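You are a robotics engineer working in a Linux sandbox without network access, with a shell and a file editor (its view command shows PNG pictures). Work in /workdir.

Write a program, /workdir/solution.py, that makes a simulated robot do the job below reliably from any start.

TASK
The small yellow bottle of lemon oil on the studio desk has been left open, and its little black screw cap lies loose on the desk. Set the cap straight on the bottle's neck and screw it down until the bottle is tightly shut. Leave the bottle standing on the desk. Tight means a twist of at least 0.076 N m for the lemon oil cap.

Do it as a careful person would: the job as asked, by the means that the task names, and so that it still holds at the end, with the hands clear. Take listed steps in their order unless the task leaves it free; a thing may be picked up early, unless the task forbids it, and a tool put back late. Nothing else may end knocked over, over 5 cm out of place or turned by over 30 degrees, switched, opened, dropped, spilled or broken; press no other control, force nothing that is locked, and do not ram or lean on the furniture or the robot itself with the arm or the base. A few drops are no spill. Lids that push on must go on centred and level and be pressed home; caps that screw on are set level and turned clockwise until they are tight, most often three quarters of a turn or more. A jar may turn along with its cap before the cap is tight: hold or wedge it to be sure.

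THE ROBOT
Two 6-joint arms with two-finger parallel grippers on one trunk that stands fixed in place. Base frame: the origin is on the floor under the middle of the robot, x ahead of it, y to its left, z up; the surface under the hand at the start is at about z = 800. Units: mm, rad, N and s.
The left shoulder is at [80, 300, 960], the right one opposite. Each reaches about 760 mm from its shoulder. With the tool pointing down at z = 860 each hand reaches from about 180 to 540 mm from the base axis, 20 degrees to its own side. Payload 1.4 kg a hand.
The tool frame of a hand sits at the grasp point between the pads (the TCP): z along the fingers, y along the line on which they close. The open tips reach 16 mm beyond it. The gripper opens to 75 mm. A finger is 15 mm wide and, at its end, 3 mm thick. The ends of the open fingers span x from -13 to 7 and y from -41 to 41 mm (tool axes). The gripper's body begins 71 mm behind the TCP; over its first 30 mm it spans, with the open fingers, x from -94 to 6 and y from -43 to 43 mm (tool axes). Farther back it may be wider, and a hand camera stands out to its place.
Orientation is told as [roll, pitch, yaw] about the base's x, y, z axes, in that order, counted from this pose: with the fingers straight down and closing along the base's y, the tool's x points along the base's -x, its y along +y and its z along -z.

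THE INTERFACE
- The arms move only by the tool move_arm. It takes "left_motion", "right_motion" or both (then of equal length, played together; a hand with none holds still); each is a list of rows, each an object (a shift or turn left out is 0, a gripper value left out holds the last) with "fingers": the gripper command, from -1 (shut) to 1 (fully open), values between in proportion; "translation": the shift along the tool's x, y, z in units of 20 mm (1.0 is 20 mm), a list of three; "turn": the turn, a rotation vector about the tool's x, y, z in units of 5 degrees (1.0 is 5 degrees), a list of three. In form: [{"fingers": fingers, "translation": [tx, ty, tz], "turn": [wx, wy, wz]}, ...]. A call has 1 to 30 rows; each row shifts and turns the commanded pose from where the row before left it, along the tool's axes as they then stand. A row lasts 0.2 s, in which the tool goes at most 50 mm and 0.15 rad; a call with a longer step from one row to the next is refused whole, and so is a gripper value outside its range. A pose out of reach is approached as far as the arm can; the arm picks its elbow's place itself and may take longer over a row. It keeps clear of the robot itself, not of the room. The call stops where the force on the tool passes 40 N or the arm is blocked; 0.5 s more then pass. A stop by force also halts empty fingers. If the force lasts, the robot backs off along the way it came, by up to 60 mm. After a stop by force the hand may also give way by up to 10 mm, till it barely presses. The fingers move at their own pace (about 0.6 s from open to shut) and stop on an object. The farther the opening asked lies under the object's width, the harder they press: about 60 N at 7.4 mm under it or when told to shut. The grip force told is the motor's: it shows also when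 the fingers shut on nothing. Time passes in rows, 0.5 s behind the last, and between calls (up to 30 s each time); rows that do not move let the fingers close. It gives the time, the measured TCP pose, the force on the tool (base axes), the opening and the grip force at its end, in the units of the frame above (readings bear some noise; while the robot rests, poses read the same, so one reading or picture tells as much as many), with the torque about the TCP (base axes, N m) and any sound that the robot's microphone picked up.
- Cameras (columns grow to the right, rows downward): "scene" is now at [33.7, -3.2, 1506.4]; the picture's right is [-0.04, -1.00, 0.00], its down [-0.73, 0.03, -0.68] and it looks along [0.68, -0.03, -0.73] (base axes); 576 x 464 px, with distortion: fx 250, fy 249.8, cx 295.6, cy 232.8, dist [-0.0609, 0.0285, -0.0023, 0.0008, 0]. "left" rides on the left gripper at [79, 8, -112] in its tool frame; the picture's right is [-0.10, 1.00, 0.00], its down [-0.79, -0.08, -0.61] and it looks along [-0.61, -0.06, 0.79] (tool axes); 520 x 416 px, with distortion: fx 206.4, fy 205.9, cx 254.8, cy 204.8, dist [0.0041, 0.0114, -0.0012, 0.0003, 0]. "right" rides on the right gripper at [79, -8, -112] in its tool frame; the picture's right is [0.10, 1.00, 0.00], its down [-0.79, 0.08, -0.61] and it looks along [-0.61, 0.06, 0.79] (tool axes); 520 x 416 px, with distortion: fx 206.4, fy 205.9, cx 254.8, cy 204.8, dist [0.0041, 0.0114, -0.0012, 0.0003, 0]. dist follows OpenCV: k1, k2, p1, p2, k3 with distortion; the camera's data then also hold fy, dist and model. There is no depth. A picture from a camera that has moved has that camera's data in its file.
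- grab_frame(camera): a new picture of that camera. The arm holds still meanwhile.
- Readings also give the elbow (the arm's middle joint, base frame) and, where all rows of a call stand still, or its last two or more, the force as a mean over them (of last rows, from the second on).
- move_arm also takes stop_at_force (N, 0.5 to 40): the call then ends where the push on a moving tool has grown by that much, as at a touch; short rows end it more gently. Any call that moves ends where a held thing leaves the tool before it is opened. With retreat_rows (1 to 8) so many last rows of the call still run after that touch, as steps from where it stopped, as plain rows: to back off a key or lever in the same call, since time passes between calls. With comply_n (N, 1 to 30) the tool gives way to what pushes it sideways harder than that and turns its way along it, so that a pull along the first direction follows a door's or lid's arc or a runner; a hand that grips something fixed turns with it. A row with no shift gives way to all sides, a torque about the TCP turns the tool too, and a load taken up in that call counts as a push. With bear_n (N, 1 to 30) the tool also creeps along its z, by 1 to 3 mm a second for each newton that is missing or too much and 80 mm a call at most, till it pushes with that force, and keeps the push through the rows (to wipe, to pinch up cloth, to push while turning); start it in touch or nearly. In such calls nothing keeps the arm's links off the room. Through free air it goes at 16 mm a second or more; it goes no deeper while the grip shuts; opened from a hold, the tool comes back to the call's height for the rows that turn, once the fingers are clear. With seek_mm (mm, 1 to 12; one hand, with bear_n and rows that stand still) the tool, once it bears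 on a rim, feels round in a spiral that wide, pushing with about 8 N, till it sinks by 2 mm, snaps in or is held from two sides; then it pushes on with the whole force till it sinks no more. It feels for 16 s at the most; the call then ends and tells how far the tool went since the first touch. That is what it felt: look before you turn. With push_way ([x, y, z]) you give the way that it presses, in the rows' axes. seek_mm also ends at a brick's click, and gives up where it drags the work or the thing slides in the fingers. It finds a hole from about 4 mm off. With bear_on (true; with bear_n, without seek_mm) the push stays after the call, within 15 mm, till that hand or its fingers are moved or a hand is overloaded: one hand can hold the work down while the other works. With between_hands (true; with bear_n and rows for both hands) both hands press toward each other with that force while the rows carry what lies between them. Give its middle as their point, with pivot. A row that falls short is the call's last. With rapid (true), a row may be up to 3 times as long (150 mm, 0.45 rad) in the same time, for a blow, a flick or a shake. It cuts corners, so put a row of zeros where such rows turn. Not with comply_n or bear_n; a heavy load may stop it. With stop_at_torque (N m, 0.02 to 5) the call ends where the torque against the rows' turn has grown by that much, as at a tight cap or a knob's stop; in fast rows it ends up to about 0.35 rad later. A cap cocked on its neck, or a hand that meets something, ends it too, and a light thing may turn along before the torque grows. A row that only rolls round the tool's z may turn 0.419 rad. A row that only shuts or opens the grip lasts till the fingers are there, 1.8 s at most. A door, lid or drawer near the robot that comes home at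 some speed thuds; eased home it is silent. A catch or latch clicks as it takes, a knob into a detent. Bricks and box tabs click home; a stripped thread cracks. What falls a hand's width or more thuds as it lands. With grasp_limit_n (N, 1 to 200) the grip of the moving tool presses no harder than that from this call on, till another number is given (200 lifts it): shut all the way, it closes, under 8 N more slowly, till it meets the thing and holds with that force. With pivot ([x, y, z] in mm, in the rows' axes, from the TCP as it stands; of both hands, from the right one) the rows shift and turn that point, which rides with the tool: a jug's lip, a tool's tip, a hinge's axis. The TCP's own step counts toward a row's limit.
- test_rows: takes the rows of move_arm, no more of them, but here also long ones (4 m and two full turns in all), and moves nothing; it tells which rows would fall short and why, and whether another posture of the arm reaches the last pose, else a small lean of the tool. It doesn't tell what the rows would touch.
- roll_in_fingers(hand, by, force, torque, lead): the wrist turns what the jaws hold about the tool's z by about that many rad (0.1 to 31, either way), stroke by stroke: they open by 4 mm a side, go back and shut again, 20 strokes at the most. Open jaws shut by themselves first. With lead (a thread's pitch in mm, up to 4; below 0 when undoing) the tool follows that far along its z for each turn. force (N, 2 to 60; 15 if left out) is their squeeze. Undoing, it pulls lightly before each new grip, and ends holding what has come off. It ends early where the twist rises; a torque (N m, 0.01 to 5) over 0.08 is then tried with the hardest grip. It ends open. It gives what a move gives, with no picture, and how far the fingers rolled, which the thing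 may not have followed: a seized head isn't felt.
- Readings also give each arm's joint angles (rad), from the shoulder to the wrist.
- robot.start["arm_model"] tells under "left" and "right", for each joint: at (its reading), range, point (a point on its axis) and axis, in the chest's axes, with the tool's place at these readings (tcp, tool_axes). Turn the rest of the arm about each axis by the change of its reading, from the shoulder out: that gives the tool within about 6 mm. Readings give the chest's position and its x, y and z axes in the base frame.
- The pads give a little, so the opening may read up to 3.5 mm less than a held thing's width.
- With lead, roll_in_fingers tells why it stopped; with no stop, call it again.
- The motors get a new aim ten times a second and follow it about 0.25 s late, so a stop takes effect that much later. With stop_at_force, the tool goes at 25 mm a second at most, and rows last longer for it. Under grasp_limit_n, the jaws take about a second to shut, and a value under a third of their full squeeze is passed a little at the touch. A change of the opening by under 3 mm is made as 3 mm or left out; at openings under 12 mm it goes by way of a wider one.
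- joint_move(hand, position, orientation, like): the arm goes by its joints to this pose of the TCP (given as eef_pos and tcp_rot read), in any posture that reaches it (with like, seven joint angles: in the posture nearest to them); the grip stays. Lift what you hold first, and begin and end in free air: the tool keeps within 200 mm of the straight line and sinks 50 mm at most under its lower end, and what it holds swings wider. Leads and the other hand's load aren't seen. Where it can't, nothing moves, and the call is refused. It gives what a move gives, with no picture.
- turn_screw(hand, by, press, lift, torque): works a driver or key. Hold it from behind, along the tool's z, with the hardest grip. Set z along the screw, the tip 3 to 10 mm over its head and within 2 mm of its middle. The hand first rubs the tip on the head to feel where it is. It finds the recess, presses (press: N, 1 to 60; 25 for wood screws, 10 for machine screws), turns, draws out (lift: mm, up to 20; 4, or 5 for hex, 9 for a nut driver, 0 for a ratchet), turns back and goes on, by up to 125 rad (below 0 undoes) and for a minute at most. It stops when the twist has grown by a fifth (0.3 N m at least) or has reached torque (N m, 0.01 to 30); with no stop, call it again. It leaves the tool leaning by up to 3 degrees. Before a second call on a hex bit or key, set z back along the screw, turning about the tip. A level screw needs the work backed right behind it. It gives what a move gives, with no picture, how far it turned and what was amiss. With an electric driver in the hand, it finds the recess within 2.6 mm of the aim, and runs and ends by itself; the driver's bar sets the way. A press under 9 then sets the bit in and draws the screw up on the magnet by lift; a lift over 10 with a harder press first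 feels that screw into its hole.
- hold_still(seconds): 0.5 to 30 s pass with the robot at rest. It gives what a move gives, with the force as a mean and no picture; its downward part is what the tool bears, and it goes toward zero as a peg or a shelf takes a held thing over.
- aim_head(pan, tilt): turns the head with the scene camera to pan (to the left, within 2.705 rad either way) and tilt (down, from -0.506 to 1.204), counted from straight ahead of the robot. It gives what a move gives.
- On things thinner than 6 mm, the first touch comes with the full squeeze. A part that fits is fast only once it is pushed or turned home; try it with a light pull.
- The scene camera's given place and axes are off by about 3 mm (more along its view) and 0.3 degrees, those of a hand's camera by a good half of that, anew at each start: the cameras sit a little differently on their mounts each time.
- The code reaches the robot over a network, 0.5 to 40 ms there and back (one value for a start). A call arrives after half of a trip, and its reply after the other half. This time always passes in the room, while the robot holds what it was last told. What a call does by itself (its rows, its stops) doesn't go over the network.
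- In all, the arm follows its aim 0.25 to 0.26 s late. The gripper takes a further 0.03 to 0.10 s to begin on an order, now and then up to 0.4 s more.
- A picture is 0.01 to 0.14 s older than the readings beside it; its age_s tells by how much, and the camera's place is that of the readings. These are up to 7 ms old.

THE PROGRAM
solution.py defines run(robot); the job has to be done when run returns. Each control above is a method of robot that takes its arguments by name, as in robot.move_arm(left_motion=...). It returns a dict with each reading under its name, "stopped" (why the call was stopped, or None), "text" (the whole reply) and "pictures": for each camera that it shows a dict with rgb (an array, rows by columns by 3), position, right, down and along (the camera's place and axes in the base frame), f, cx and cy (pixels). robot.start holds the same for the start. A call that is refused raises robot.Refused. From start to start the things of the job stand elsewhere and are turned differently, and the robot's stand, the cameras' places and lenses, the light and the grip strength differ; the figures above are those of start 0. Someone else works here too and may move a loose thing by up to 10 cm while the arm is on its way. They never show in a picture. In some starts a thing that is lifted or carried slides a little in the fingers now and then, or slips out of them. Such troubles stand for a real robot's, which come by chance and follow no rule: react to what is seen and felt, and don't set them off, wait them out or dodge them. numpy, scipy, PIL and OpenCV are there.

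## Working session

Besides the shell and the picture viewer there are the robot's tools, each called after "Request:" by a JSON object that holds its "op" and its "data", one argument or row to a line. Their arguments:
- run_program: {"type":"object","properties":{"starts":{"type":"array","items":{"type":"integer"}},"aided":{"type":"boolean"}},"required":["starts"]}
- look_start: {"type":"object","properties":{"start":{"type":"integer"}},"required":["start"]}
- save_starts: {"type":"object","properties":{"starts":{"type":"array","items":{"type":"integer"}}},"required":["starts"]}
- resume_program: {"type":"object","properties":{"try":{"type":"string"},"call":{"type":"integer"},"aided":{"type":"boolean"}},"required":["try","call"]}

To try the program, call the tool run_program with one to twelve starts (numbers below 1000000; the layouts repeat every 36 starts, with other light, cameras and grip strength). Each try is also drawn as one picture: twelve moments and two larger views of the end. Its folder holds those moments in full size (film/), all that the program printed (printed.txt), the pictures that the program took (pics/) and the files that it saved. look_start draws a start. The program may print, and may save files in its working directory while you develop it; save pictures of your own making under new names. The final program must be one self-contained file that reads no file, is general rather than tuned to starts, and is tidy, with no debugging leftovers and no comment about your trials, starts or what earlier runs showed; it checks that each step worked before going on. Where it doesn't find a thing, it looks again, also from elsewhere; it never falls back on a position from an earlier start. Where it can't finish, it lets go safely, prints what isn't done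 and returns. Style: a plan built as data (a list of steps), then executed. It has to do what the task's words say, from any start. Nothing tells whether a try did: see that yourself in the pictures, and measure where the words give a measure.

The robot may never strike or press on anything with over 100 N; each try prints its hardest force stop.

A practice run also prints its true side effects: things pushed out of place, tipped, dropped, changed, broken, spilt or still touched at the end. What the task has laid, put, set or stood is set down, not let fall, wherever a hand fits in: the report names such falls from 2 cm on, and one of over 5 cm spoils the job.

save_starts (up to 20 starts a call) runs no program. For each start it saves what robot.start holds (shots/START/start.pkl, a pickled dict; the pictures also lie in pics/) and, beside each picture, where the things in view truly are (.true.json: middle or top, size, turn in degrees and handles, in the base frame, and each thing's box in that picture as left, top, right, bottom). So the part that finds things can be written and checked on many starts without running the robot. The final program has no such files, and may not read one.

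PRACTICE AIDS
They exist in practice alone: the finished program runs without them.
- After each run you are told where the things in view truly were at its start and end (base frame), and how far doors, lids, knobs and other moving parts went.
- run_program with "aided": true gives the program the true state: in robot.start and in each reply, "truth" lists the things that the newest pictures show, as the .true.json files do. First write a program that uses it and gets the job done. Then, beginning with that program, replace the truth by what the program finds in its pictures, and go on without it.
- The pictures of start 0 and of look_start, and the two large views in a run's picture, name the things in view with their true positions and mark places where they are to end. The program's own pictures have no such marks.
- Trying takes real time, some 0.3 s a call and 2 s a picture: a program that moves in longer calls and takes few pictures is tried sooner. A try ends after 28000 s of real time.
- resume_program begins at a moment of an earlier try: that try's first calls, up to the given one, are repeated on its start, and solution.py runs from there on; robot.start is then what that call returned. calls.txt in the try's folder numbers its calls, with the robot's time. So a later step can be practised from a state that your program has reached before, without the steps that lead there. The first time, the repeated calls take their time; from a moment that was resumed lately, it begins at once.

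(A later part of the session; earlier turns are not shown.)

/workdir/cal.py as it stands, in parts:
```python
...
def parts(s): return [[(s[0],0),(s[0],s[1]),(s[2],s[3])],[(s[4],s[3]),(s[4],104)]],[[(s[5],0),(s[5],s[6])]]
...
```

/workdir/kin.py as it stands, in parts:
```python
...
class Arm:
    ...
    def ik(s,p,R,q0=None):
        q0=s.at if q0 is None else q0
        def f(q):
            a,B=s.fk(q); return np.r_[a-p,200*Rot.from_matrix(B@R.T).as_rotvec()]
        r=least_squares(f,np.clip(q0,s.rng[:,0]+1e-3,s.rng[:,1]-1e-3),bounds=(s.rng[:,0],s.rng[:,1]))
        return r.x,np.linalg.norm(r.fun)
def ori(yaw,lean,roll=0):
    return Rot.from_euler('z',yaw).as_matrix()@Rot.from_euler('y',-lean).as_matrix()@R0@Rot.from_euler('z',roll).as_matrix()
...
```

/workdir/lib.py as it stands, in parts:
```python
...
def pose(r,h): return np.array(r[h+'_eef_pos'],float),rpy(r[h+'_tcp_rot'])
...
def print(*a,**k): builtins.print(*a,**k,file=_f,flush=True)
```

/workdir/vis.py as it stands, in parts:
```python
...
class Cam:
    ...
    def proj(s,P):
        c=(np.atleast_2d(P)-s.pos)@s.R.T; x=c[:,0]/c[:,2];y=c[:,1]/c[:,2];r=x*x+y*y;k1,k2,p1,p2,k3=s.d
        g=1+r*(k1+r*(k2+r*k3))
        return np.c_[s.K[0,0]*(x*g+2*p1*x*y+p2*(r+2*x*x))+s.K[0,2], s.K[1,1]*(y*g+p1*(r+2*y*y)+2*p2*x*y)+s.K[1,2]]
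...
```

View /workdir/pics/m.png

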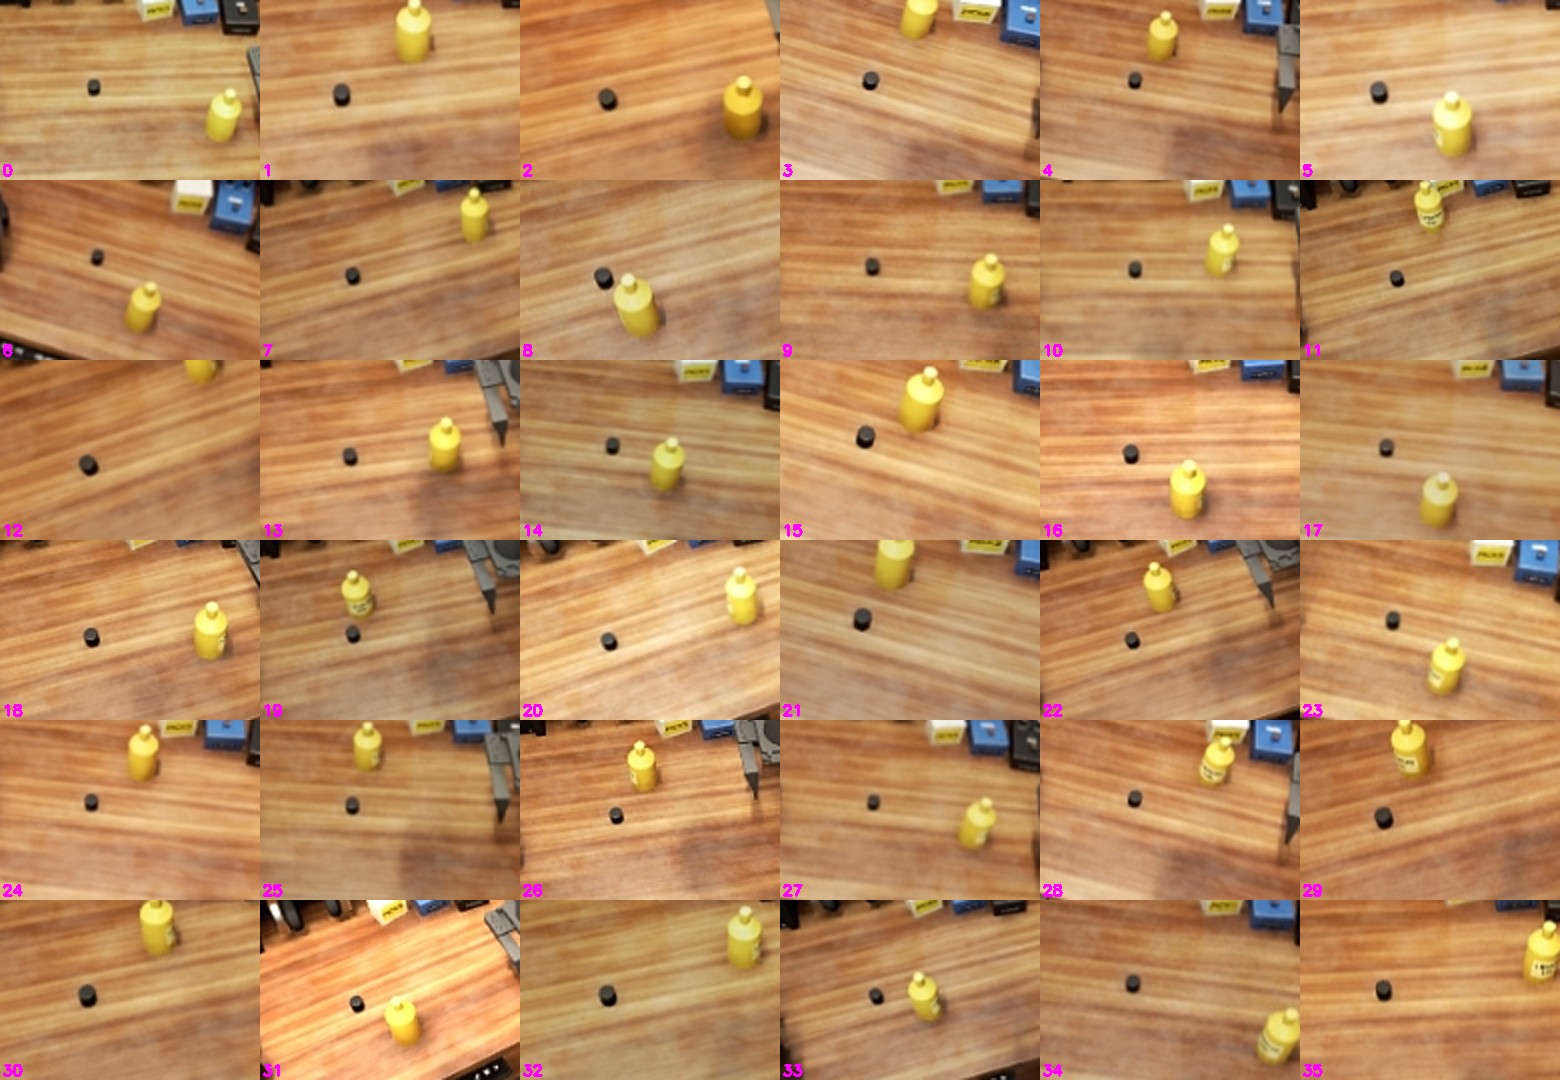

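```bash
cd /workdir && python - <<'EOF'
import json,pickle
from vis import *
for i in (12,13,0):
    T={}
    for c in ['scene','left','right']:
        for t in json.load(open(f'shots/{i}/pics/000_{c}.true.json'))['things']: T.setdefault(t['name'],t)
    print(i,{k:v for k,v in T.get('microphone boom',{}).items()})
# triangulate by overlaying grid on several starts
ims=[]
for i in (12,2,26,3):
    s=pickle.load(open(f'shots/{i}/start.pkl','rb'));cam=Cam(s['pictures']['scene'])
    im=cam.rgb.astype(np.uint8).copy();u,v=cam.proj(np.array([420,-280,950.]))[0]
    k=3;M=np.array([[k,0,380-k*u],[0,k,280-k*v]]);im=cv2.warpAffine(im,M,(760,560),flags=cv2.INTER_CUBIC)
    for z,col in((950,(255,0,0)),(1000,(0,255,0))):
        for y in(-200,-250,-300,-350):
            for x in (380,430):
                cv2.circle(im,tuple(np.round(M@np.r_[cam.proj(np.array([x,y,z]))[0],1]).astype(int)),2,col,-1)
    ims.append(im)
cv2.imwrite('pics/m.png',np.vstack([np.hstack(ims[:2]),np.hstack(ims[2:])])[...,::-1])
EOF
```

```text
12 {'name': 'microphone boom', 'centre': [415.0, -355.0, 1027.0], 'handles': [[380.0, -450.0, 1142.0]], 'moves': 'turns', 'axis': [0.94, -0.34, 0.0], 'pivot': [338.0, -567.0, 1150.0], 'now': -0.0, 'shut_open': [-5.0, 45.0], 'box': [354, 52, 514, 159]}
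13 {'name': 'microphone boom', 'centre': [415.0, -405.0, 1027.0], 'handles': [[380.0, -500.0, 1142.0]], 'moves': 'turns', 'axis': [0.94, -0.34, 0.0], 'pivot': [338.0, -617.0, 1150.0], 'now': -0.0, 'shut_open': [-5.0, 45.0], 'box': [380, 36, 604, 145]}
0 {'name': 'microphone boom', 'centre': [515.0, -455.0, 1027.0], 'handles': [[480.0, -550.0, 1142.0]], 'moves': 'turns', 'axis': [0.94, -0.34, 0.0], 'pivot': [438.0, -667.0, 1150.0], 'now': -0.0, 'shut_open': [-5.0, 45.0], 'box': [439, 160, 596, 211]}
```

View /workdir/pics/m.png

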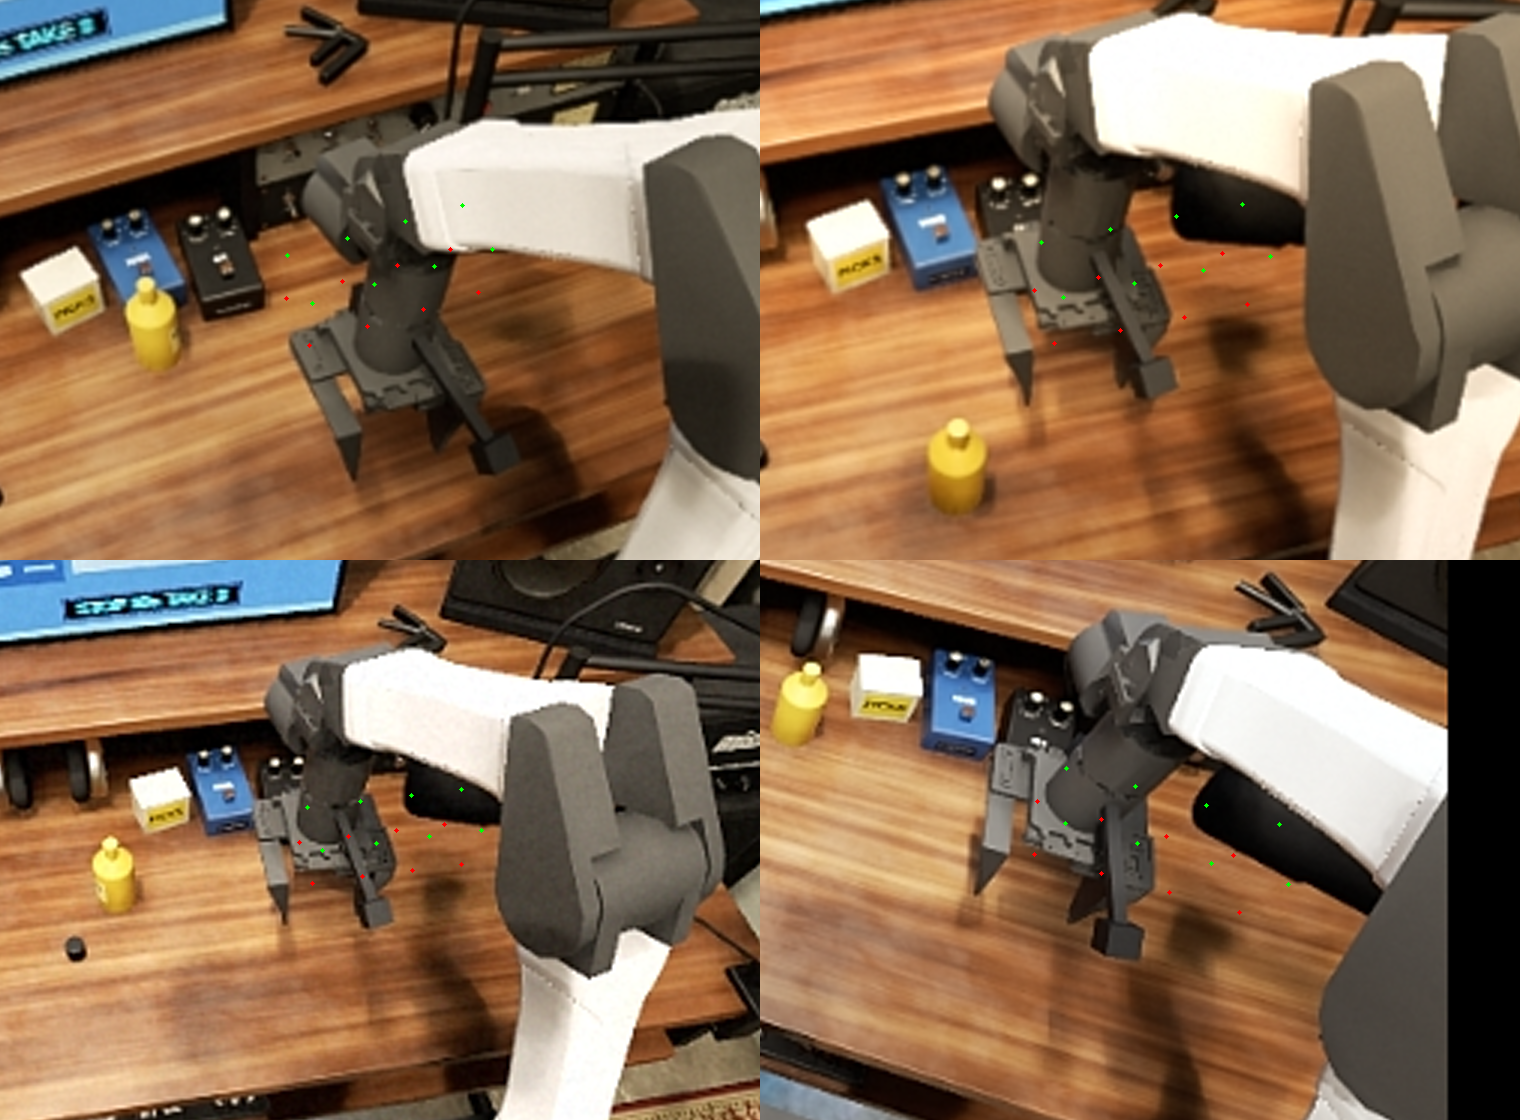

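```bash
cd /workdir && python - <<'EOF'
from kin import *
s=pickle.load(open('shots/0/start.pkl','rb'));L=Arm(s,'left');r=np.radians
print('j4 margin (deg), j3 margin')
for z in (912,930,945):
  for d in (380,400,420,440):
    out=[]
    for roll in (0,45,70,90):
        for lean in (0,-5):
            q,e=L.ik(np.r_[60+d,300,z],ori(0,r(lean))@Rot.from_euler('z',r(roll)).as_matrix())
            out.append('%5.1f/%2.0f'%(np.degrees(1.536-q[3]) if e<1 else -e,np.degrees(q[2])))
    print(z,d,out)
print('min lean for d at z=815,860')
for d in range(400,700,40):
    o=[]
    for z in (815,860):
        for lean in range(0,70,2):
            q,e=L.ik(np.r_[60+d,300,z],ori(0,r(lean)))
            if e<.5 and q[3]<1.536-r(8) and q[2]>r(15): o.append(lean);break
    print(d,o)
print('min d for lean 50')
for z in (840,880,920):
    print(z,[(d,round(L.ik(np.r_[60+d,300,z],ori(0,r(50)))[1])) for d in (200,230,260,290)])
EOF
```

```text
j4 margin (deg), j3 margin
912 380 [' 17.0/74', '  9.5/66', ' 18.7/78', ' 11.4/71', ' 20.6/84', ' 13.4/76', ' 22.2/88', ' 15.1/82']
912 400 [' 13.6/65', '  5.2/55', ' 15.7/70', '  7.6/61', ' 18.0/76', ' 10.2/68', ' 20.0/82', ' 12.3/74']
912 420 ['  9.3/55', ' -1.2/43', ' 12.0/61', '  2.7/50', ' 14.9/68', '  6.3/59', ' 17.3/74', '  9.0/66']
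912 440 ['  3.0/41', '-10.9/38', '  7.0/50', ' -5.4/41', ' 10.9/59', '  0.9/46', ' 14.0/66', '  4.7/55']
930 380 [' 13.1/70', '  5.5/62', ' 14.8/75', '  7.4/67', ' 16.7/80', '  9.5/73', ' 18.3/85', ' 11.2/78']
930 400 ['  9.5/61', '  0.8/51', ' 11.7/66', '  3.5/57', ' 14.1/73', '  6.2/64', ' 16.1/78', '  8.4/70']
930 420 ['  4.8/50', ' -7.7/44', '  7.8/57', ' -2.8/47', ' 10.9/64', '  2.0/54', ' 13.3/71', '  4.9/62']
930 440 [' -2.9/37', '-17.0/39', '  2.2/44', '-11.6/42', '  6.6/54', ' -5.2/46', '  9.9/62', '  0.3/50']
945 380 ['  9.6/67', '  1.9/58', ' 11.4/71', '  3.9/63', ' 13.4/77', '  6.1/70', ' 15.0/82', '  7.9/75']
945 400 ['  5.9/57', ' -4.9/50', '  8.2/63', '  0.0/53', ' 10.7/69', '  2.7/61', ' 12.8/75', '  5.0/67']
945 420 ['  0.6/44', '-13.4/45', '  4.0/52', ' -8.5/48', '  7.3/60', ' -2.8/52', '  9.9/67', '  1.3/58']
945 440 [' -8.3/38', '-22.4/40', ' -2.8/42', '-17.1/43', '  2.7/49', '-10.8/47', '  6.3/58', ' -5.3/51']
min lean for d at z=815,860
400 [0, 0]
440 [0, 0]
480 [2, 4]
520 [10, 12]
560 [20, 22]
600 [28, 30]
640 [38, 40]
680 [48, 50]
min d for lean 50
840 [(200, 9), (230, 0), (260, 0), (290, 0)]
880 [(200, 0), (230, 0), (260, 0), (290, 0)]
920 [(200, 0), (230, 0), (260, 0), (290, 0)]
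```

```bash
mkdir -p /workdir/src && cd /workdir && cat > src/a_vision.py <<'EOF'
"""Screw the black cap onto the lemon oil bottle.

The right hand stands the bottle where the left hand can work upright above it.
The left hand sets the cap on the neck by its own camera, runs it down in
strokes and tightens it while it presses the bottle onto the desk.
Units: mm, N, N m; angles in degrees.
"""
from collections import namedtuple

import cv2
import numpy as np
from scipy.ndimage import gaussian_filter1d, map_coordinates
from scipy.spatial.transform import Rotation

DESK = 800.0
UP = np.array([0.0, 0.0, 1.0])


# ---------------------------------------------------------------- geometry

def unit(vector):
    return vector / np.linalg.norm(vector, axis=-1, keepdims=True)


def heading(yaw):
    return np.array([np.cos(np.radians(yaw)), np.sin(np.radians(yaw)), 0.0])


def tipped(axis):
    """The shortest rotation that takes the vertical to this axis."""
    return Rotation.align_vectors([axis], [UP])[0].as_matrix()


def angle_between(a, b):
    return np.degrees(np.arccos(np.clip(unit(a) @ unit(b), -1, 1)))


def desk_grid(x_range, y_range, pitch):
    x, y = np.meshgrid(np.arange(*x_range, pitch), np.arange(*y_range, pitch))
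    return np.column_stack([x.ravel(), y.ravel(), np.full(x.size, DESK)])


class Pose(namedtuple('Pose', 'foot axis')):
    """Where a round thing is: the middle of its bottom, and its axis."""

    def at(self, height):
        return self.foot + height * self.axis

    def carry(self, points):
        return self.foot + points @ tipped(self.axis).T


class Shape:
    """A round thing made of convex parts, each a list of (radius, height)."""

    def __init__(self, name, colour, *parts):
        self.name, self.colour = name, colour
        self.radius, self.body = parts[0][0][0], parts[0][1][1]
        self.height = parts[-1][-1][1]
        ring = np.array([heading(yaw) for yaw in range(0, 360, 6)])
        self.parts = [np.vstack([r * ring + h * UP for r, h in part]) for part in parts]


BOTTLE = Shape('bottle', 'yellow', [(23, 0), (23, 71), (11.5, 85)], [(8, 85), (8, 104)])
CAP = Shape('cap', 'black', [(11, 0), (11, 22)])


# ------------------------------------------------------------------ vision

class View:
    """One picture with its camera, and what in it is hidden by the own hand."""

    def __init__(self, picture):
        self.rgb = picture['rgb'].astype(np.float32)
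        self.origin = np.array(picture['position'], float)
        axes = [picture['right'], picture['down'], picture['along']]
        self.axes = Rotation.from_matrix(axes).as_matrix()
        self.focal = np.array([picture['f'], picture.get('fy', picture['f'])])
        self.centre = np.array([picture['cx'], picture['cy']])
        self.distortion = picture.get('dist', [0] * 5)
        self.hidden = np.zeros(self.rgb.shape[:2], np.uint8)
        r, g, b = cv2.split(cv2.GaussianBlur(self.rgb, (0, 0), 0.7))
        warmth = np.log(np.maximum(r - b, 0) + 12)
        self.maps = {'yellow': np.clip((2 * g - r - b) / (r + g + b + 30) / 0.15, -0.3, 1),
                     'black': (np.log(100) - warmth) / 1.5}

    def project(self, points):
        local = (points - self.origin) @ self.axes.T
        flat = local[..., :2] / np.maximum(local[..., 2:], 1)
        x, y = np.moveaxis(np.clip(flat, -2, 2), -1, 0)
        k1, k2, p1, p2, k3 = self.distortion
        rr = x * x + y * y
        gain = 1 + rr * (k1 + rr * (k2 + rr * k3))
        bent = [x * gain + 2 * p1 * x * y + p2 * (rr + 2 * x * x),
                y * gain + 2 * p2 * x * y + p1 * (rr + 2 * y * y)]
        return np.stack(bent, -1) * self.focal + self.centre

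    def mask(self, solids, margin):
        """The pixels covered by convex solids, each given by its corners."""
        mask = np.zeros_like(self.hidden)
        for corners in solids:
            hull = cv2.convexHull(np.round(self.project(corners)).astype(np.int32))
            cv2.fillConvexPoly(mask, hull, 1)
        return cv2.dilate(mask, cv2.getStructuringElement(cv2.MORPH_ELLIPSE, (2 * margin + 1,) * 2))


def sample(image, pixels, outside=0.0):
    where = [pixels[..., 1], pixels[..., 0]]
    return map_coordinates(image, where, output=np.float32, order=1, cval=outside)


def search(view, shape, feet):
    """The best of these places for the upright shape, and how well it stands out there."""
    sight = unit(feet + shape.body / 2 * UP - view.origin)[:, None]
    across = unit(np.cross(sight, UP))
    above = np.cross(across, sight)
    inside = [(s * shape.radius, 0, h * shape.body) for s in (-0.6, 0, 0.6) for h in (0.1, 0.5, 0.9)]
    reach = shape.radius + 6
    around = [(s * reach, 0, h * shape.body) for s in (-1, 1) for h in (0.1, 0.5, 0.9)]
    around += [(s * reach, -0.8 * reach, 0) for s in (-0.6, 0.6)]
    around += [(s * reach, 0.8 * reach, shape.body) for s in (-0.6, 0.6)]

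    def colours(offsets):
        side, rise, height = np.array(offsets).T[..., None]
        pixels = view.project(feet[:, None] + side * across + rise * above + height * UP)
        seen = sample(view.hidden, pixels, outside=1) < 0.5
        return np.ma.array(sample(view.maps[shape.colour], pixels), mask=~seen)

    inner, outer = colours(inside), colours(around)
    score = inner.mean(1) - inner.std(1) / 2 - outer.mean(1) - outer.std(1) / 2
    score = np.where((inner.count(1) >= 6) & (outer.count(1) >= 5), score.filled(-1), -1)
    return feet[score.argmax()], score.max()


def outline(view, shape, pose, hidden):
    """Visible points of the silhouette, in the shape's frame, with their normals in the picture."""
    points, normals = [], []
    for part in shape.parts:
        pixels = view.project(pose.carry(part))
        hull = cv2.convexHull(pixels.astype(np.float32), returnPoints=False)[:, 0]
        hull = np.append(hull, hull[0])
        edges = np.diff(pixels[hull], axis=0)
        run = np.append(0, np.cumsum(np.linalg.norm(edges, axis=1)))
        marks = np.arange(0.5, run[-1], 1.5)
        local = np.column_stack([np.interp(marks, run, column) for column in part[hull].T])
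        normal = unit(edges[np.searchsorted(run, marks) - 1] @ [[0, -1], [1, 0]])
        others = view.mask([pose.carry(other) for other in shape.parts if other is not part], 1)
        seen = sample(hidden | others, view.project(pose.carry(local)), outside=1) < 0.5
        points.append(local[seen])
        normals.append(normal[seen])
    return np.vstack(points), np.vstack(normals)


def find_edges(view, shape, pixels, normals, reach):
    """How far out along each normal the shape's edge lies, and how clear it is (0 to 1)."""
    steps = np.arange(-reach - 2, reach + 2.01, 0.25)
    lines = pixels[:, None] + steps[:, None] * normals[:, None]
    colour = np.stack([sample(channel, lines) for channel in cv2.split(view.rgb)], -1)
    slope = np.linalg.norm(gaussian_filter1d(colour, 2.5, axis=1, order=1), axis=-1) * 4
    member = sample(view.maps[shape.colour], lines)
    drop = np.clip(member[:, :-16] - member[:, 16:], 0, 0.6) / 0.6
    before, here, after = slope[:, 7:-9], slope[:, 8:-8], slope[:, 9:-7]
    clarity = ((here >= before) & (here > after)) * drop * here / (here + 8)
    best = np.arange(len(pixels)), clarity.argmax(1)
    bend = np.maximum(2 * here - before - after, 1e-3)[best]
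    shift = np.clip((after - before)[best] / bend / 2, -0.5, 0.5)
    return steps[8:-8][best[1]] + 0.25 * shift, clarity[best]


def fit(view, shape, guess, spread, covered=()):
    """Refine a pose by the silhouette; gives it with the share of the outline that agrees.

    spread tells how far off the guess may be: sideways, in height and in tilt.
    """
    def placed(change):
        return Pose(guess.foot + change[:3], unit(guess.axis + np.append(change[3:], 0)))

    hidden = view.hidden | view.mask(covered, 2)
    prior = np.diag(np.array([spread[0], spread[0], spread[1], *np.radians([spread[2]] * 2)]) ** -2.0)
    change = np.zeros(5)
    for reach in (7, 5, 3, 2, 1.5):
        points, normals = outline(view, shape, placed(change), hidden)
        if len(points) < 20:
            return guess, 0.0
        pixels = view.project(placed(change).carry(points))
        offsets, clarity = find_edges(view, shape, pixels, normals, reach)
        edges = pixels + offsets[:, None] * normals

        def misses(trial):
            return np.sum((view.project(placed(trial).carry(points)) - edges) * normals, axis=1)

        miss = misses(change)
        slopes = np.column_stack([(misses(change + d) - miss) / 1e-3 for d in 1e-3 * np.eye(5)])
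        for _ in range(6):
            weighted = slopes.T * clarity / (1 + (miss / (0.25 * reach)) ** 2)
            step = -np.linalg.solve(weighted @ slopes + prior, weighted @ miss + prior @ change)
            change, miss = change + step, miss + slopes @ step
    return placed(change), np.mean((np.abs(miss) < 0.8) & (clarity > 0.1))
EOF
cat > t_scene.py <<'EOF'
import pickle,json,sys,time
sys.path.insert(0,'src')
from a_vision import *
np.set_printoptions(precision=1,suppress=True,linewidth=170)
G=desk_grid((220,720),(-330,260),4)
for i in range(36):
    s=pickle.load(open(f'shots/{i}/start.pkl','rb'));v=View(s['pictures']['scene'])
    T={}
    for c in ['scene','left','right']:
        for t in json.load(open(f'shots/{i}/pics/000_{c}.true.json'))['things']: T.setdefault(t['name'],t)
    c=np.array(T['headphones']['centre'])+[9,-255,0];b=np.array(T['lemon oil bottle']['centre']);o=[];t0=time.time()
    for sh,tr in((BOTTLE,b),(CAP,c)):
        f,sc=search(v,sh,G);f2,s2=search(v,sh,G[np.linalg.norm(G-f,axis=1)>60])
        p,q=fit(v,sh,Pose(f,UP),(10,.5,.2))
        o.append(f'{(f-tr)[:2]} {sc:.2f} next {s2:.2f} {(f2-c)[:2]} fit {(p.foot-tr)[:2]} {q:.2f}')
    print(i,' | '.join(o))
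print(time.time()-t0)
EOF
python t_scene.py; python -c "import scipy,cv2,numpy;print(scipy.__version__,cv2.__version__,numpy.__version__)"
```

```text
0 [3. 4.] 0.69 next 0.28 [ 178. -132.] fit [8.1 1.1] 0.84 | [6. 0.] 0.56 next 0.39 [ -50. -288.] fit [6. 0.] 0.00
1 [-5.  4.] 0.77 next 0.23 [ 176. -132.] fit [-0.7  2.4] 0.85 | [0. 4.] 0.69 next 0.44 [-216.  128.] fit [0.1 3.2] 1.00
2 [ 6. -7.] 0.98 next 0.35 [ 170. -138.] fit [-1.2 -4.9] 0.80 | [-2. -6.] 0.65 next 0.38 [  34. -254.] fit [-1.4 -4.6] 1.00
3 [-5.  0.] 1.07 next 0.34 [ 166. -134.] fit [-5.  -1.2] 0.91 | [-6. -2.] 0.74 next 0.41 [  34. -258.] fit [-4.9 -1.2] 1.00
4 [12.  3.] 1.04 next 0.32 [ 182. -134.] fit [7.7 0.6] 0.90 | [6. 2.] 0.64 next 0.38 [-210.  118.] fit [6. 2.] 0.00
5 [-1.  6.] 0.77 next 0.33 [ 176. -126.] fit [4.5 7. ] 0.65 | [4. 6.] 0.69 next 0.52 [-216.  122.] fit [4.2 6.7] 1.00
6 [8. 0.] 1.04 next 0.33 [ 178. -132.] fit [4.2 0.8] 0.86 | [6. 4.] 0.52 next 0.35 [-162. -396.] fit [6. 4.] 0.00
7 [ 7. -1.] 0.89 next 0.32 [ 178. -134.] fit [ 4.8 -1.2] 0.86 | [ 6. -2.] 0.68 next 0.45 [-162. -338.] fit [ 6. -2.] 0.00
8 [1. 0.] 0.91 next 0.35 [ 180. -130.] fit [4.4 1.1] 0.78 | [8. 2.] 0.81 next 0.49 [-112. -342.] fit [4.7 1.4] 1.00
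9 [2. 0.] 0.85 next 0.32 [ 172. -136.] fit [ 1.4 -1.7] 0.75 | [4. 0.] 0.58 next 0.35 [-120. -392.] fit [4. 0.] 0.00
10 [ 4. -3.] 0.69 next 0.31 [ 168. -136.] fit [-2.8 -1.6] 0.76 | [0. 0.] 0.57 next 0.36 [-216.  124.] fit [0. 0.] 0.00
11 [-3. -2.] 0.66 next 0.30 [-36. 198.] fit [-4.1 -2.2] 0.81 | [-4. -2.] 0.70 next 0.42 [-220.  110.] fit [-4. -2.] 0.00
12 [ 6. -2.] 1.03 next 0.35 [ 166. -132.] fit [-2.6 -0.4] 0.88 | [-2.  0.] 0.68 next 0.63 [ 178. -184.] fit [-3.8 -1.2] 1.00
13 [0. 3.] 0.96 next 0.29 [ 166. -130.] fit [-4.2  3.4] 0.57 | [-6.  2.] 0.60 next 0.48 [ -26. -358.] fit [-6.  2.] 0.00
14 [-4.  1.] 0.79 next 0.31 [ 168. -130.] fit [-1.5  0. ] 0.76 | [0. 2.] 0.64 next 0.44 [-216.  118.] fit [0. 2.] 0.00
15 [ 4. -2.] 0.92 next 0.35 [ 172. -134.] fit [-0.5 -2.5] 0.84 | [ 0. -2.] 0.80 next 0.42 [-256. -370.] fit [-0.8 -2.3] 1.00
16 [-6. -3.] 1.07 next 0.35 [ 164. -134.] fit [-3.7 -1.9] 0.69 | [-8. -2.] 0.72 next 0.40 [-224.  110.] fit [-7.4 -2.8] 1.00
17 [-8.  7.] 0.75 next 0.32 [ 164. -126.] fit [-4.3  5.9] 0.76 | [-8.  6.] 0.49 next 0.36 [-220.  122.] fit [-8.  6.] 0.00
18 [ 0. -1.] 0.95 next 0.32 [ 176. -136.] fit [ 3.8 -1.2] 0.77 | [0. 0.] 0.72 next 0.37 [-216.  120.] fit [ 2.  -1.3] 1.00
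19 [16.  5.] 0.89 next 0.31 [ 178. -130.] fit [5.1 2.4] 0.85 | [2. 2.] 0.70 next 0.49 [ -14. -362.] fit [2. 2.] 0.00
20 [10.  3.] 0.63 next 0.29 [ 174. -126.] fit [4.5 4.6] 0.78 | [2. 6.] 0.67 next 0.44 [-162. -330.] fit [1.5 4.1] 1.00
21 [-1.  2.] 1.05 next 0.35 [ 168. -132.] fit [-3.8  1.2] 0.88 | [-4.  0.] 0.75 next 0.45 [-128. -392.] fit [-4.7  1.2] 1.00
22 [7. 6.] 1.00 next 0.34 [ 170. -126.] fit [-2.3  4.5] 0.82 | [-2.  6.] 0.67 next 0.38 [-210.  118.] fit [-2.  6.] 0.00
23 [-1.  2.] 0.85 next 0.28 [ 174. -132.] fit [2.3 1.9] 0.68 | [2. 0.] 0.64 next 0.41 [-154. -392.] fit [2. 0.] 0.00
24 [14.  5.] 1.08 next 0.34 [ 180. -128.] fit [6.2 2.9] 0.93 | [4. 4.] 0.59 next 0.41 [-112. -392.] fit [4. 4.] 0.00
25 [-1.  2.] 0.98 next 0.30 [ 174. -130.] fit [2.9 2.2] 0.70 | [2. 2.] 0.60 next 0.43 [-210.  218.] fit [2. 2.] 0.00
26 [ 4. -3.] 0.98 next 0.33 [ 166. -134.] fit [-4.9 -2.6] 0.60 | [-2. -2.] 0.64 next 0.34 [ 150. -190.] fit [-2. -2.] 0.00
27 [1. 9.] 0.77 next 0.34 [ 178. -128.] fit [7.  5.3] 0.61 | [6. 4.] 0.51 next 0.35 [ -38. -292.] fit [6. 4.] 0.00
28 [43. -6.] 0.71 next 0.28 [  70. -114.] fit [38.5 -7.6] 0.63 | [ 2. -2.] 0.62 next 0.44 [-206.  118.] fit [ 2. -2.] 0.00
29 [14.  4.] 1.06 next 0.37 [ 176. -130.] fit [5. 1.] 0.85 | [4. 2.] 0.75 next 0.43 [-216.  110.] fit [3.9 1.3] 1.00
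30 [ 3. -5.] 0.91 next 0.29 [ 142. -126.] fit [ 3.2 -5.5] 0.75 | [ 6. -2.] 0.75 next 0.43 [-174. -338.] fit [ 3.5 -4.1] 1.00
31 [5. 0.] 0.95 next 0.31 [ 170. -132.] fit [ 0.  -0.4] 0.79 | [-2.  0.] 0.62 next 0.38 [-266.  260.] fit [-2.  0.] 0.00
32 [11. -4.] 0.67 next 0.34 [-36. 194.] fit [ 4.1 -4. ] 0.76 | [ 4. -2.] 0.72 next 0.43 [ 232. -114.] fit [ 3.3 -2.6] 1.00
33 [ 0. -1.] 0.86 next 0.33 [ 176. -132.] fit [ 3.1 -1.1] 0.78 | [4. 0.] 0.72 next 0.44 [-108. -388.] fit [4. 0.] 0.00
34 [ 12. -10.] 0.87 next 0.34 [ 176. -138.] fit [ 1.6 -5.1] 0.72 | [ 4. -2.] 0.64 next 0.37 [-216.  114.] fit [ 4. -2.] 0.00
35 [10.  2.] 0.88 next 0.37 [ 176. -126.] fit [3.3 4.6] 0.83 | [0. 6.] 0.71 next 0.35 [ 156. -182.] fit [1.4 5. ] 1.00
1.6093311309814453
1.16.1 4.12.0 2.3.5
```

```bash
cd /workdir && python - <<'EOF'
import re
s=open('src/a_vision.py').read()
a=s.index('def search(');b=s.index('def outline(')
s=s[:a]+'''def search(view, shape, feet):
    """The best of these places for the upright shape, and how well it stands out there."""
    sight = unit(feet + shape.body / 2 * UP - view.origin)
    across = unit(np.cross(sight, UP))
    frames = np.stack([across, np.cross(UP, across), np.cross(across, sight), 0 * sight + UP], 1)
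    r, h, gap = shape.radius, shape.body, 6
    inside = [(s * r, 0, 0, level * h) for s in (-0.6, 0, 0.6) for level in (0.2, 0.5, 0.8)]
    inside += [(s * r, -0.5 * r, 0, 0.1 * h) for s in (-0.4, 0.4)]
    inside += [(s * r, 0.2 * r, 0, h) for s in (-0.4, 0.4)]
    around = [(s * (r + gap), 0, 0, level * h) for s in (-1, 1) for level in (0, 0.5, 1)]
    around += [(x * (r + gap), -y * r, -y * gap, 0) for x, y, _ in map(heading, (45, 90, 135))]
    around += [(x * (r + gap), y * r, y * gap, h) for x, y, _ in map(heading, (45, 135))]
    around += [(0, r, gap, shape.height)]

    def colours(offsets):
        pixels = view.project(feet[:, None] + np.array(offsets) @ frames)
        seen = sample(view.hidden, pixels, outside=1) < 0.5
        return np.ma.array(sample(view.maps[shape.colour], pixels), mask=~seen)

    inner, outer = colours(inside), colours(around)
    score = inner.mean(1) - outer.mean(1) - shape.lone * outer.std(1)
    score = np.where((inner.count(1) >= 9) & (outer.count(1) >= 7), score.filled(-1), -1)
    return feet[score.argmax()], score.max()


'''+s[b:]
s=s.replace("def __init__(self, name, colour, *parts):\n        self.name, self.colour = name, colour","def __init__(self, name, colour, lone, *parts):\n        self.name, self.colour, self.lone = name, colour, lone")
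s=s.replace("'yellow', [(23","'yellow', 0.5, [(23").replace("'black', [(11","'black', 1.5, [(11").replace("len(points) < 20","len(points) < 12")
open('src/a_vision.py','w').write(s)
EOF
python t_scene.py
```

```text
0 [7. 0.] 0.73 next 0.42 [ 182. -132.] fit [8.4 0.9] 0.86 | [6. 0.] 0.59 next 0.16 [ -50. -288.] fit [7.1 0.9] 1.00
1 [3. 4.] 0.69 next 0.36 [ 176. -128.] fit [-0.6  2.4] 0.85 | [0. 4.] 0.73 next 0.14 [-212.  128.] fit [0.1 3.2] 1.00
2 [-2. -3.] 0.98 next 0.47 [ 174. -138.] fit [-1.4 -4.8] 0.80 | [-2. -6.] 0.68 next 0.23 [  34. -254.] fit [-1.4 -4.6] 1.00
3 [-5.  0.] 1.02 next 0.49 [ 170. -134.] fit [-5.  -1.2] 0.91 | [-6. -2.] 0.76 next 0.13 [  34. -258.] fit [-4.9 -1.2] 1.00
4 [8. 3.] 1.07 next 0.47 [ 182. -130.] fit [7.5 0.6] 0.88 | [6. 2.] 0.69 next 0.16 [-210.  114.] fit [6.  0.8] 1.00
5 [-1.  6.] 0.85 next 0.44 [ 180. -126.] fit [4.5 7. ] 0.65 | [4. 6.] 0.73 next 0.21 [-112. -334.] fit [4.2 6.7] 1.00
6 [8. 0.] 1.03 next 0.50 [ 182. -132.] fit [4.2 0.8] 0.86 | [6. 4.] 0.56 next 0.11 [-162. -396.] fit [5.5 2.4] 1.00
7 [ 7. -1.] 0.89 next 0.45 [ 178. -134.] fit [ 4.8 -1.2] 0.86 | [ 6. -2.] 0.74 next 0.18 [-162. -338.] fit [ 5.7 -0.3] 1.00
8 [5. 0.] 0.93 next 0.46 [ 176. -130.] fit [4.5 1.1] 0.78 | [4. 2.] 0.84 next 0.14 [-112. -342.] fit [4.6 1.4] 1.00
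9 [2. 0.] 0.93 next 0.43 [ 172. -136.] fit [ 1.4 -1.7] 0.75 | [4. 0.] 0.61 next 0.16 [-124. -392.] fit [ 2.8 -1.6] 1.00
10 [ 0. -3.] 0.69 next 0.45 [ 172. -136.] fit [-3.  -1.6] 0.73 | [0. 0.] 0.60 next 0.13 [   4. -296.] fit [-0.6 -1.4] 1.00
11 [-7. -2.] 0.58 next 0.34 [ 172. -142.] fit [-4.4 -2.1] 0.81 | [-4. -2.] 0.74 next 0.17 [-116. -342.] fit [-2.3 -2.6] 1.00
12 [ 2. -2.] 1.02 next 0.46 [ 170. -132.] fit [-2.7 -0.4] 0.88 | [-2.  0.] 0.73 next 0.17 [ -70. -328.] fit [-3.8 -1.2] 1.00
13 [0. 3.] 0.95 next 0.44 [ 170. -130.] fit [-4.2  3.4] 0.57 | [-6.  2.] 0.64 next 0.26 [ -22. -358.] fit [-4.1  3.3] 1.00
14 [-4.  1.] 0.82 next 0.45 [ 172. -130.] fit [-1.5  0. ] 0.76 | [0. 2.] 0.70 next 0.15 [-112. -346.] fit [-1.   0.7] 1.00
15 [ 0. -2.] 0.98 next 0.49 [ 172. -134.] fit [-0.6 -2.5] 0.82 | [ 0. -2.] 0.81 next 0.36 [-260. -370.] fit [-0.8 -2.3] 1.00
16 [-6. -3.] 1.06 next 0.49 [ 164. -134.] fit [-3.7 -1.9] 0.69 | [-8. -2.] 0.78 next 0.14 [-228.  106.] fit [-7.4 -2.8] 1.00
17 [-8.  7.] 0.83 next 0.44 [ 164. -122.] fit [-4.3  5.9] 0.76 | [-4.  6.] 0.50 next 0.19 [-124. -338.] fit [-4.9  6.1] 1.00
18 [ 4. -1.] 0.93 next 0.48 [ 176. -132.] fit [ 4.1 -1.4] 0.74 | [0. 0.] 0.75 next 0.11 [  -4. -292.] fit [ 2.  -1.3] 1.00
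19 [8. 5.] 0.94 next 0.45 [ 178. -130.] fit [4.7 2.4] 0.82 | [6. 2.] 0.71 next 0.29 [ -10. -362.] fit [4.7 2.3] 1.00
20 [6. 3.] 0.70 next 0.43 [ 174. -126.] fit [4.3 4.6] 0.83 | [2. 6.] 0.69 next 0.19 [-162. -330.] fit [1.5 4.1] 1.00
21 [-1.  2.] 1.06 next 0.47 [ 168. -128.] fit [-3.8  1.2] 0.88 | [-4.  0.] 0.81 next 0.14 [-220. -176.] fit [-4.7  1.2] 1.00
22 [-1.  6.] 1.06 next 0.48 [ 170. -126.] fit [-2.9  4.6] 0.80 | [-2.  6.] 0.72 next 0.15 [-210.  118.] fit [-0.9  4.9] 1.00
23 [-1.  2.] 0.88 next 0.45 [ 170. -132.] fit [2.3 1.9] 0.68 | [2. 0.] 0.67 next 0.12 [-154. -392.] fit [1.2 0.6] 1.00
24 [10.  5.] 1.12 next 0.47 [ 180. -128.] fit [6.  2.9] 0.89 | [4. 4.] 0.62 next 0.17 [-212. -176.] fit [5.3 3.2] 1.00
25 [3. 2.] 0.99 next 0.45 [ 178. -130.] fit [3.  2.2] 0.70 | [2. 2.] 0.63 next 0.20 [-206.  118.] fit [3.2 1.8] 1.00
26 [-4. -3.] 1.03 next 0.47 [ 170. -134.] fit [-5.2 -2.3] 0.66 | [-2. -2.] 0.68 next 0.16 [  42. -250.] fit [-3.3 -2.5] 1.00
27 [9. 5.] 0.87 next 0.49 [ 178. -128.] fit [8.2 4.3] 0.55 | [6. 4.] 0.55 next 0.13 [ -38. -292.] fit [7.1 2.6] 1.00
28 [3. 2.] 0.83 next 0.38 [ 150. -126.] fit [ 1.  -0.6] 0.62 | [ 2. -2.] 0.64 next 0.21 [-206.  118.] fit [ 3.4 -0.8] 1.00
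29 [10.  4.] 1.13 next 0.49 [ 184. -130.] fit [4.9 1. ] 0.85 | [4. 2.] 0.79 next 0.22 [-112. -342.] fit [3.9 1.3] 1.00
30 [11. -5.] 0.92 next 0.29 [ 142. -126.] fit [ 3.5 -5.6] 0.75 | [ 2. -2.] 0.80 next 0.19 [-170. -342.] fit [ 3.5 -4.1] 1.00
31 [5. 0.] 0.90 next 0.47 [ 170. -132.] fit [ 0.  -0.4] 0.79 | [-2.  0.] 0.62 next 0.20 [ -54. -288.] fit [-1.5 -0.7] 1.00
32 [ 7. -4.] 0.68 next 0.43 [ 180. -134.] fit [ 4.1 -3.9] 0.76 | [ 4. -2.] 0.75 next 0.18 [-112. -342.] fit [ 3.3 -2.6] 1.00
33 [ 0. -1.] 0.93 next 0.47 [ 176. -132.] fit [ 3.1 -1.1] 0.78 | [4. 0.] 0.76 next 0.16 [-108. -388.] fit [ 3.5 -1.2] 1.00
34 [ 4. -6.] 0.95 next 0.48 [ 180. -138.] fit [ 1.3 -4.9] 0.71 | [ 0. -2.] 0.69 next 0.10 [-216.  114.] fit [ 1.8 -3.4] 1.00
35 [6. 6.] 0.90 next 0.49 [ 176. -126.] fit [3.1 4.6] 0.83 | [0. 6.] 0.74 next 0.13 [-112. -338.] fit [1.4 5. ] 1.00
1.0040888786315918
```

```bash
cd /workdir && cat > t_free.py <<'EOF'
import pickle,json,sys,time
sys.path.insert(0,'src')
from a_vision import *
G=desk_grid((150,720),(-330,300),4);nx=len(np.arange(150,720,4));ims=[]
for i in range(0,36,2):
    s=pickle.load(open(f'shots/{i}/start.pkl','rb'));v=View(s['pictures']['scene'])
    uv=v.project(G);rgb=np.stack([sample(c,uv) for c in cv2.split(v.rgb)],-1).reshape(-1,nx,3)
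    r,g,b=cv2.split(rgb);w=np.clip((r-b)/(r+g+b+1)*600,0,255)
    im=np.hstack([rgb.transpose(1,0,2)[::-1,::-1],np.dstack([w.T[::-1,::-1]]*3)])
    ims.append(cv2.resize(im,None,fx=1.6,fy=1.6))
cv2.imwrite('pics/m.png',np.vstack([np.hstack(ims[k:k+3]) for k in range(0,18,3)])[...,::-1])
EOF
python t_free.py
```

```text
[ WARN:0@1.183] global loadsave.cpp:1063 imwrite_ Unsupported depth image for selected encoder is fallbacked to CV_8U.
```

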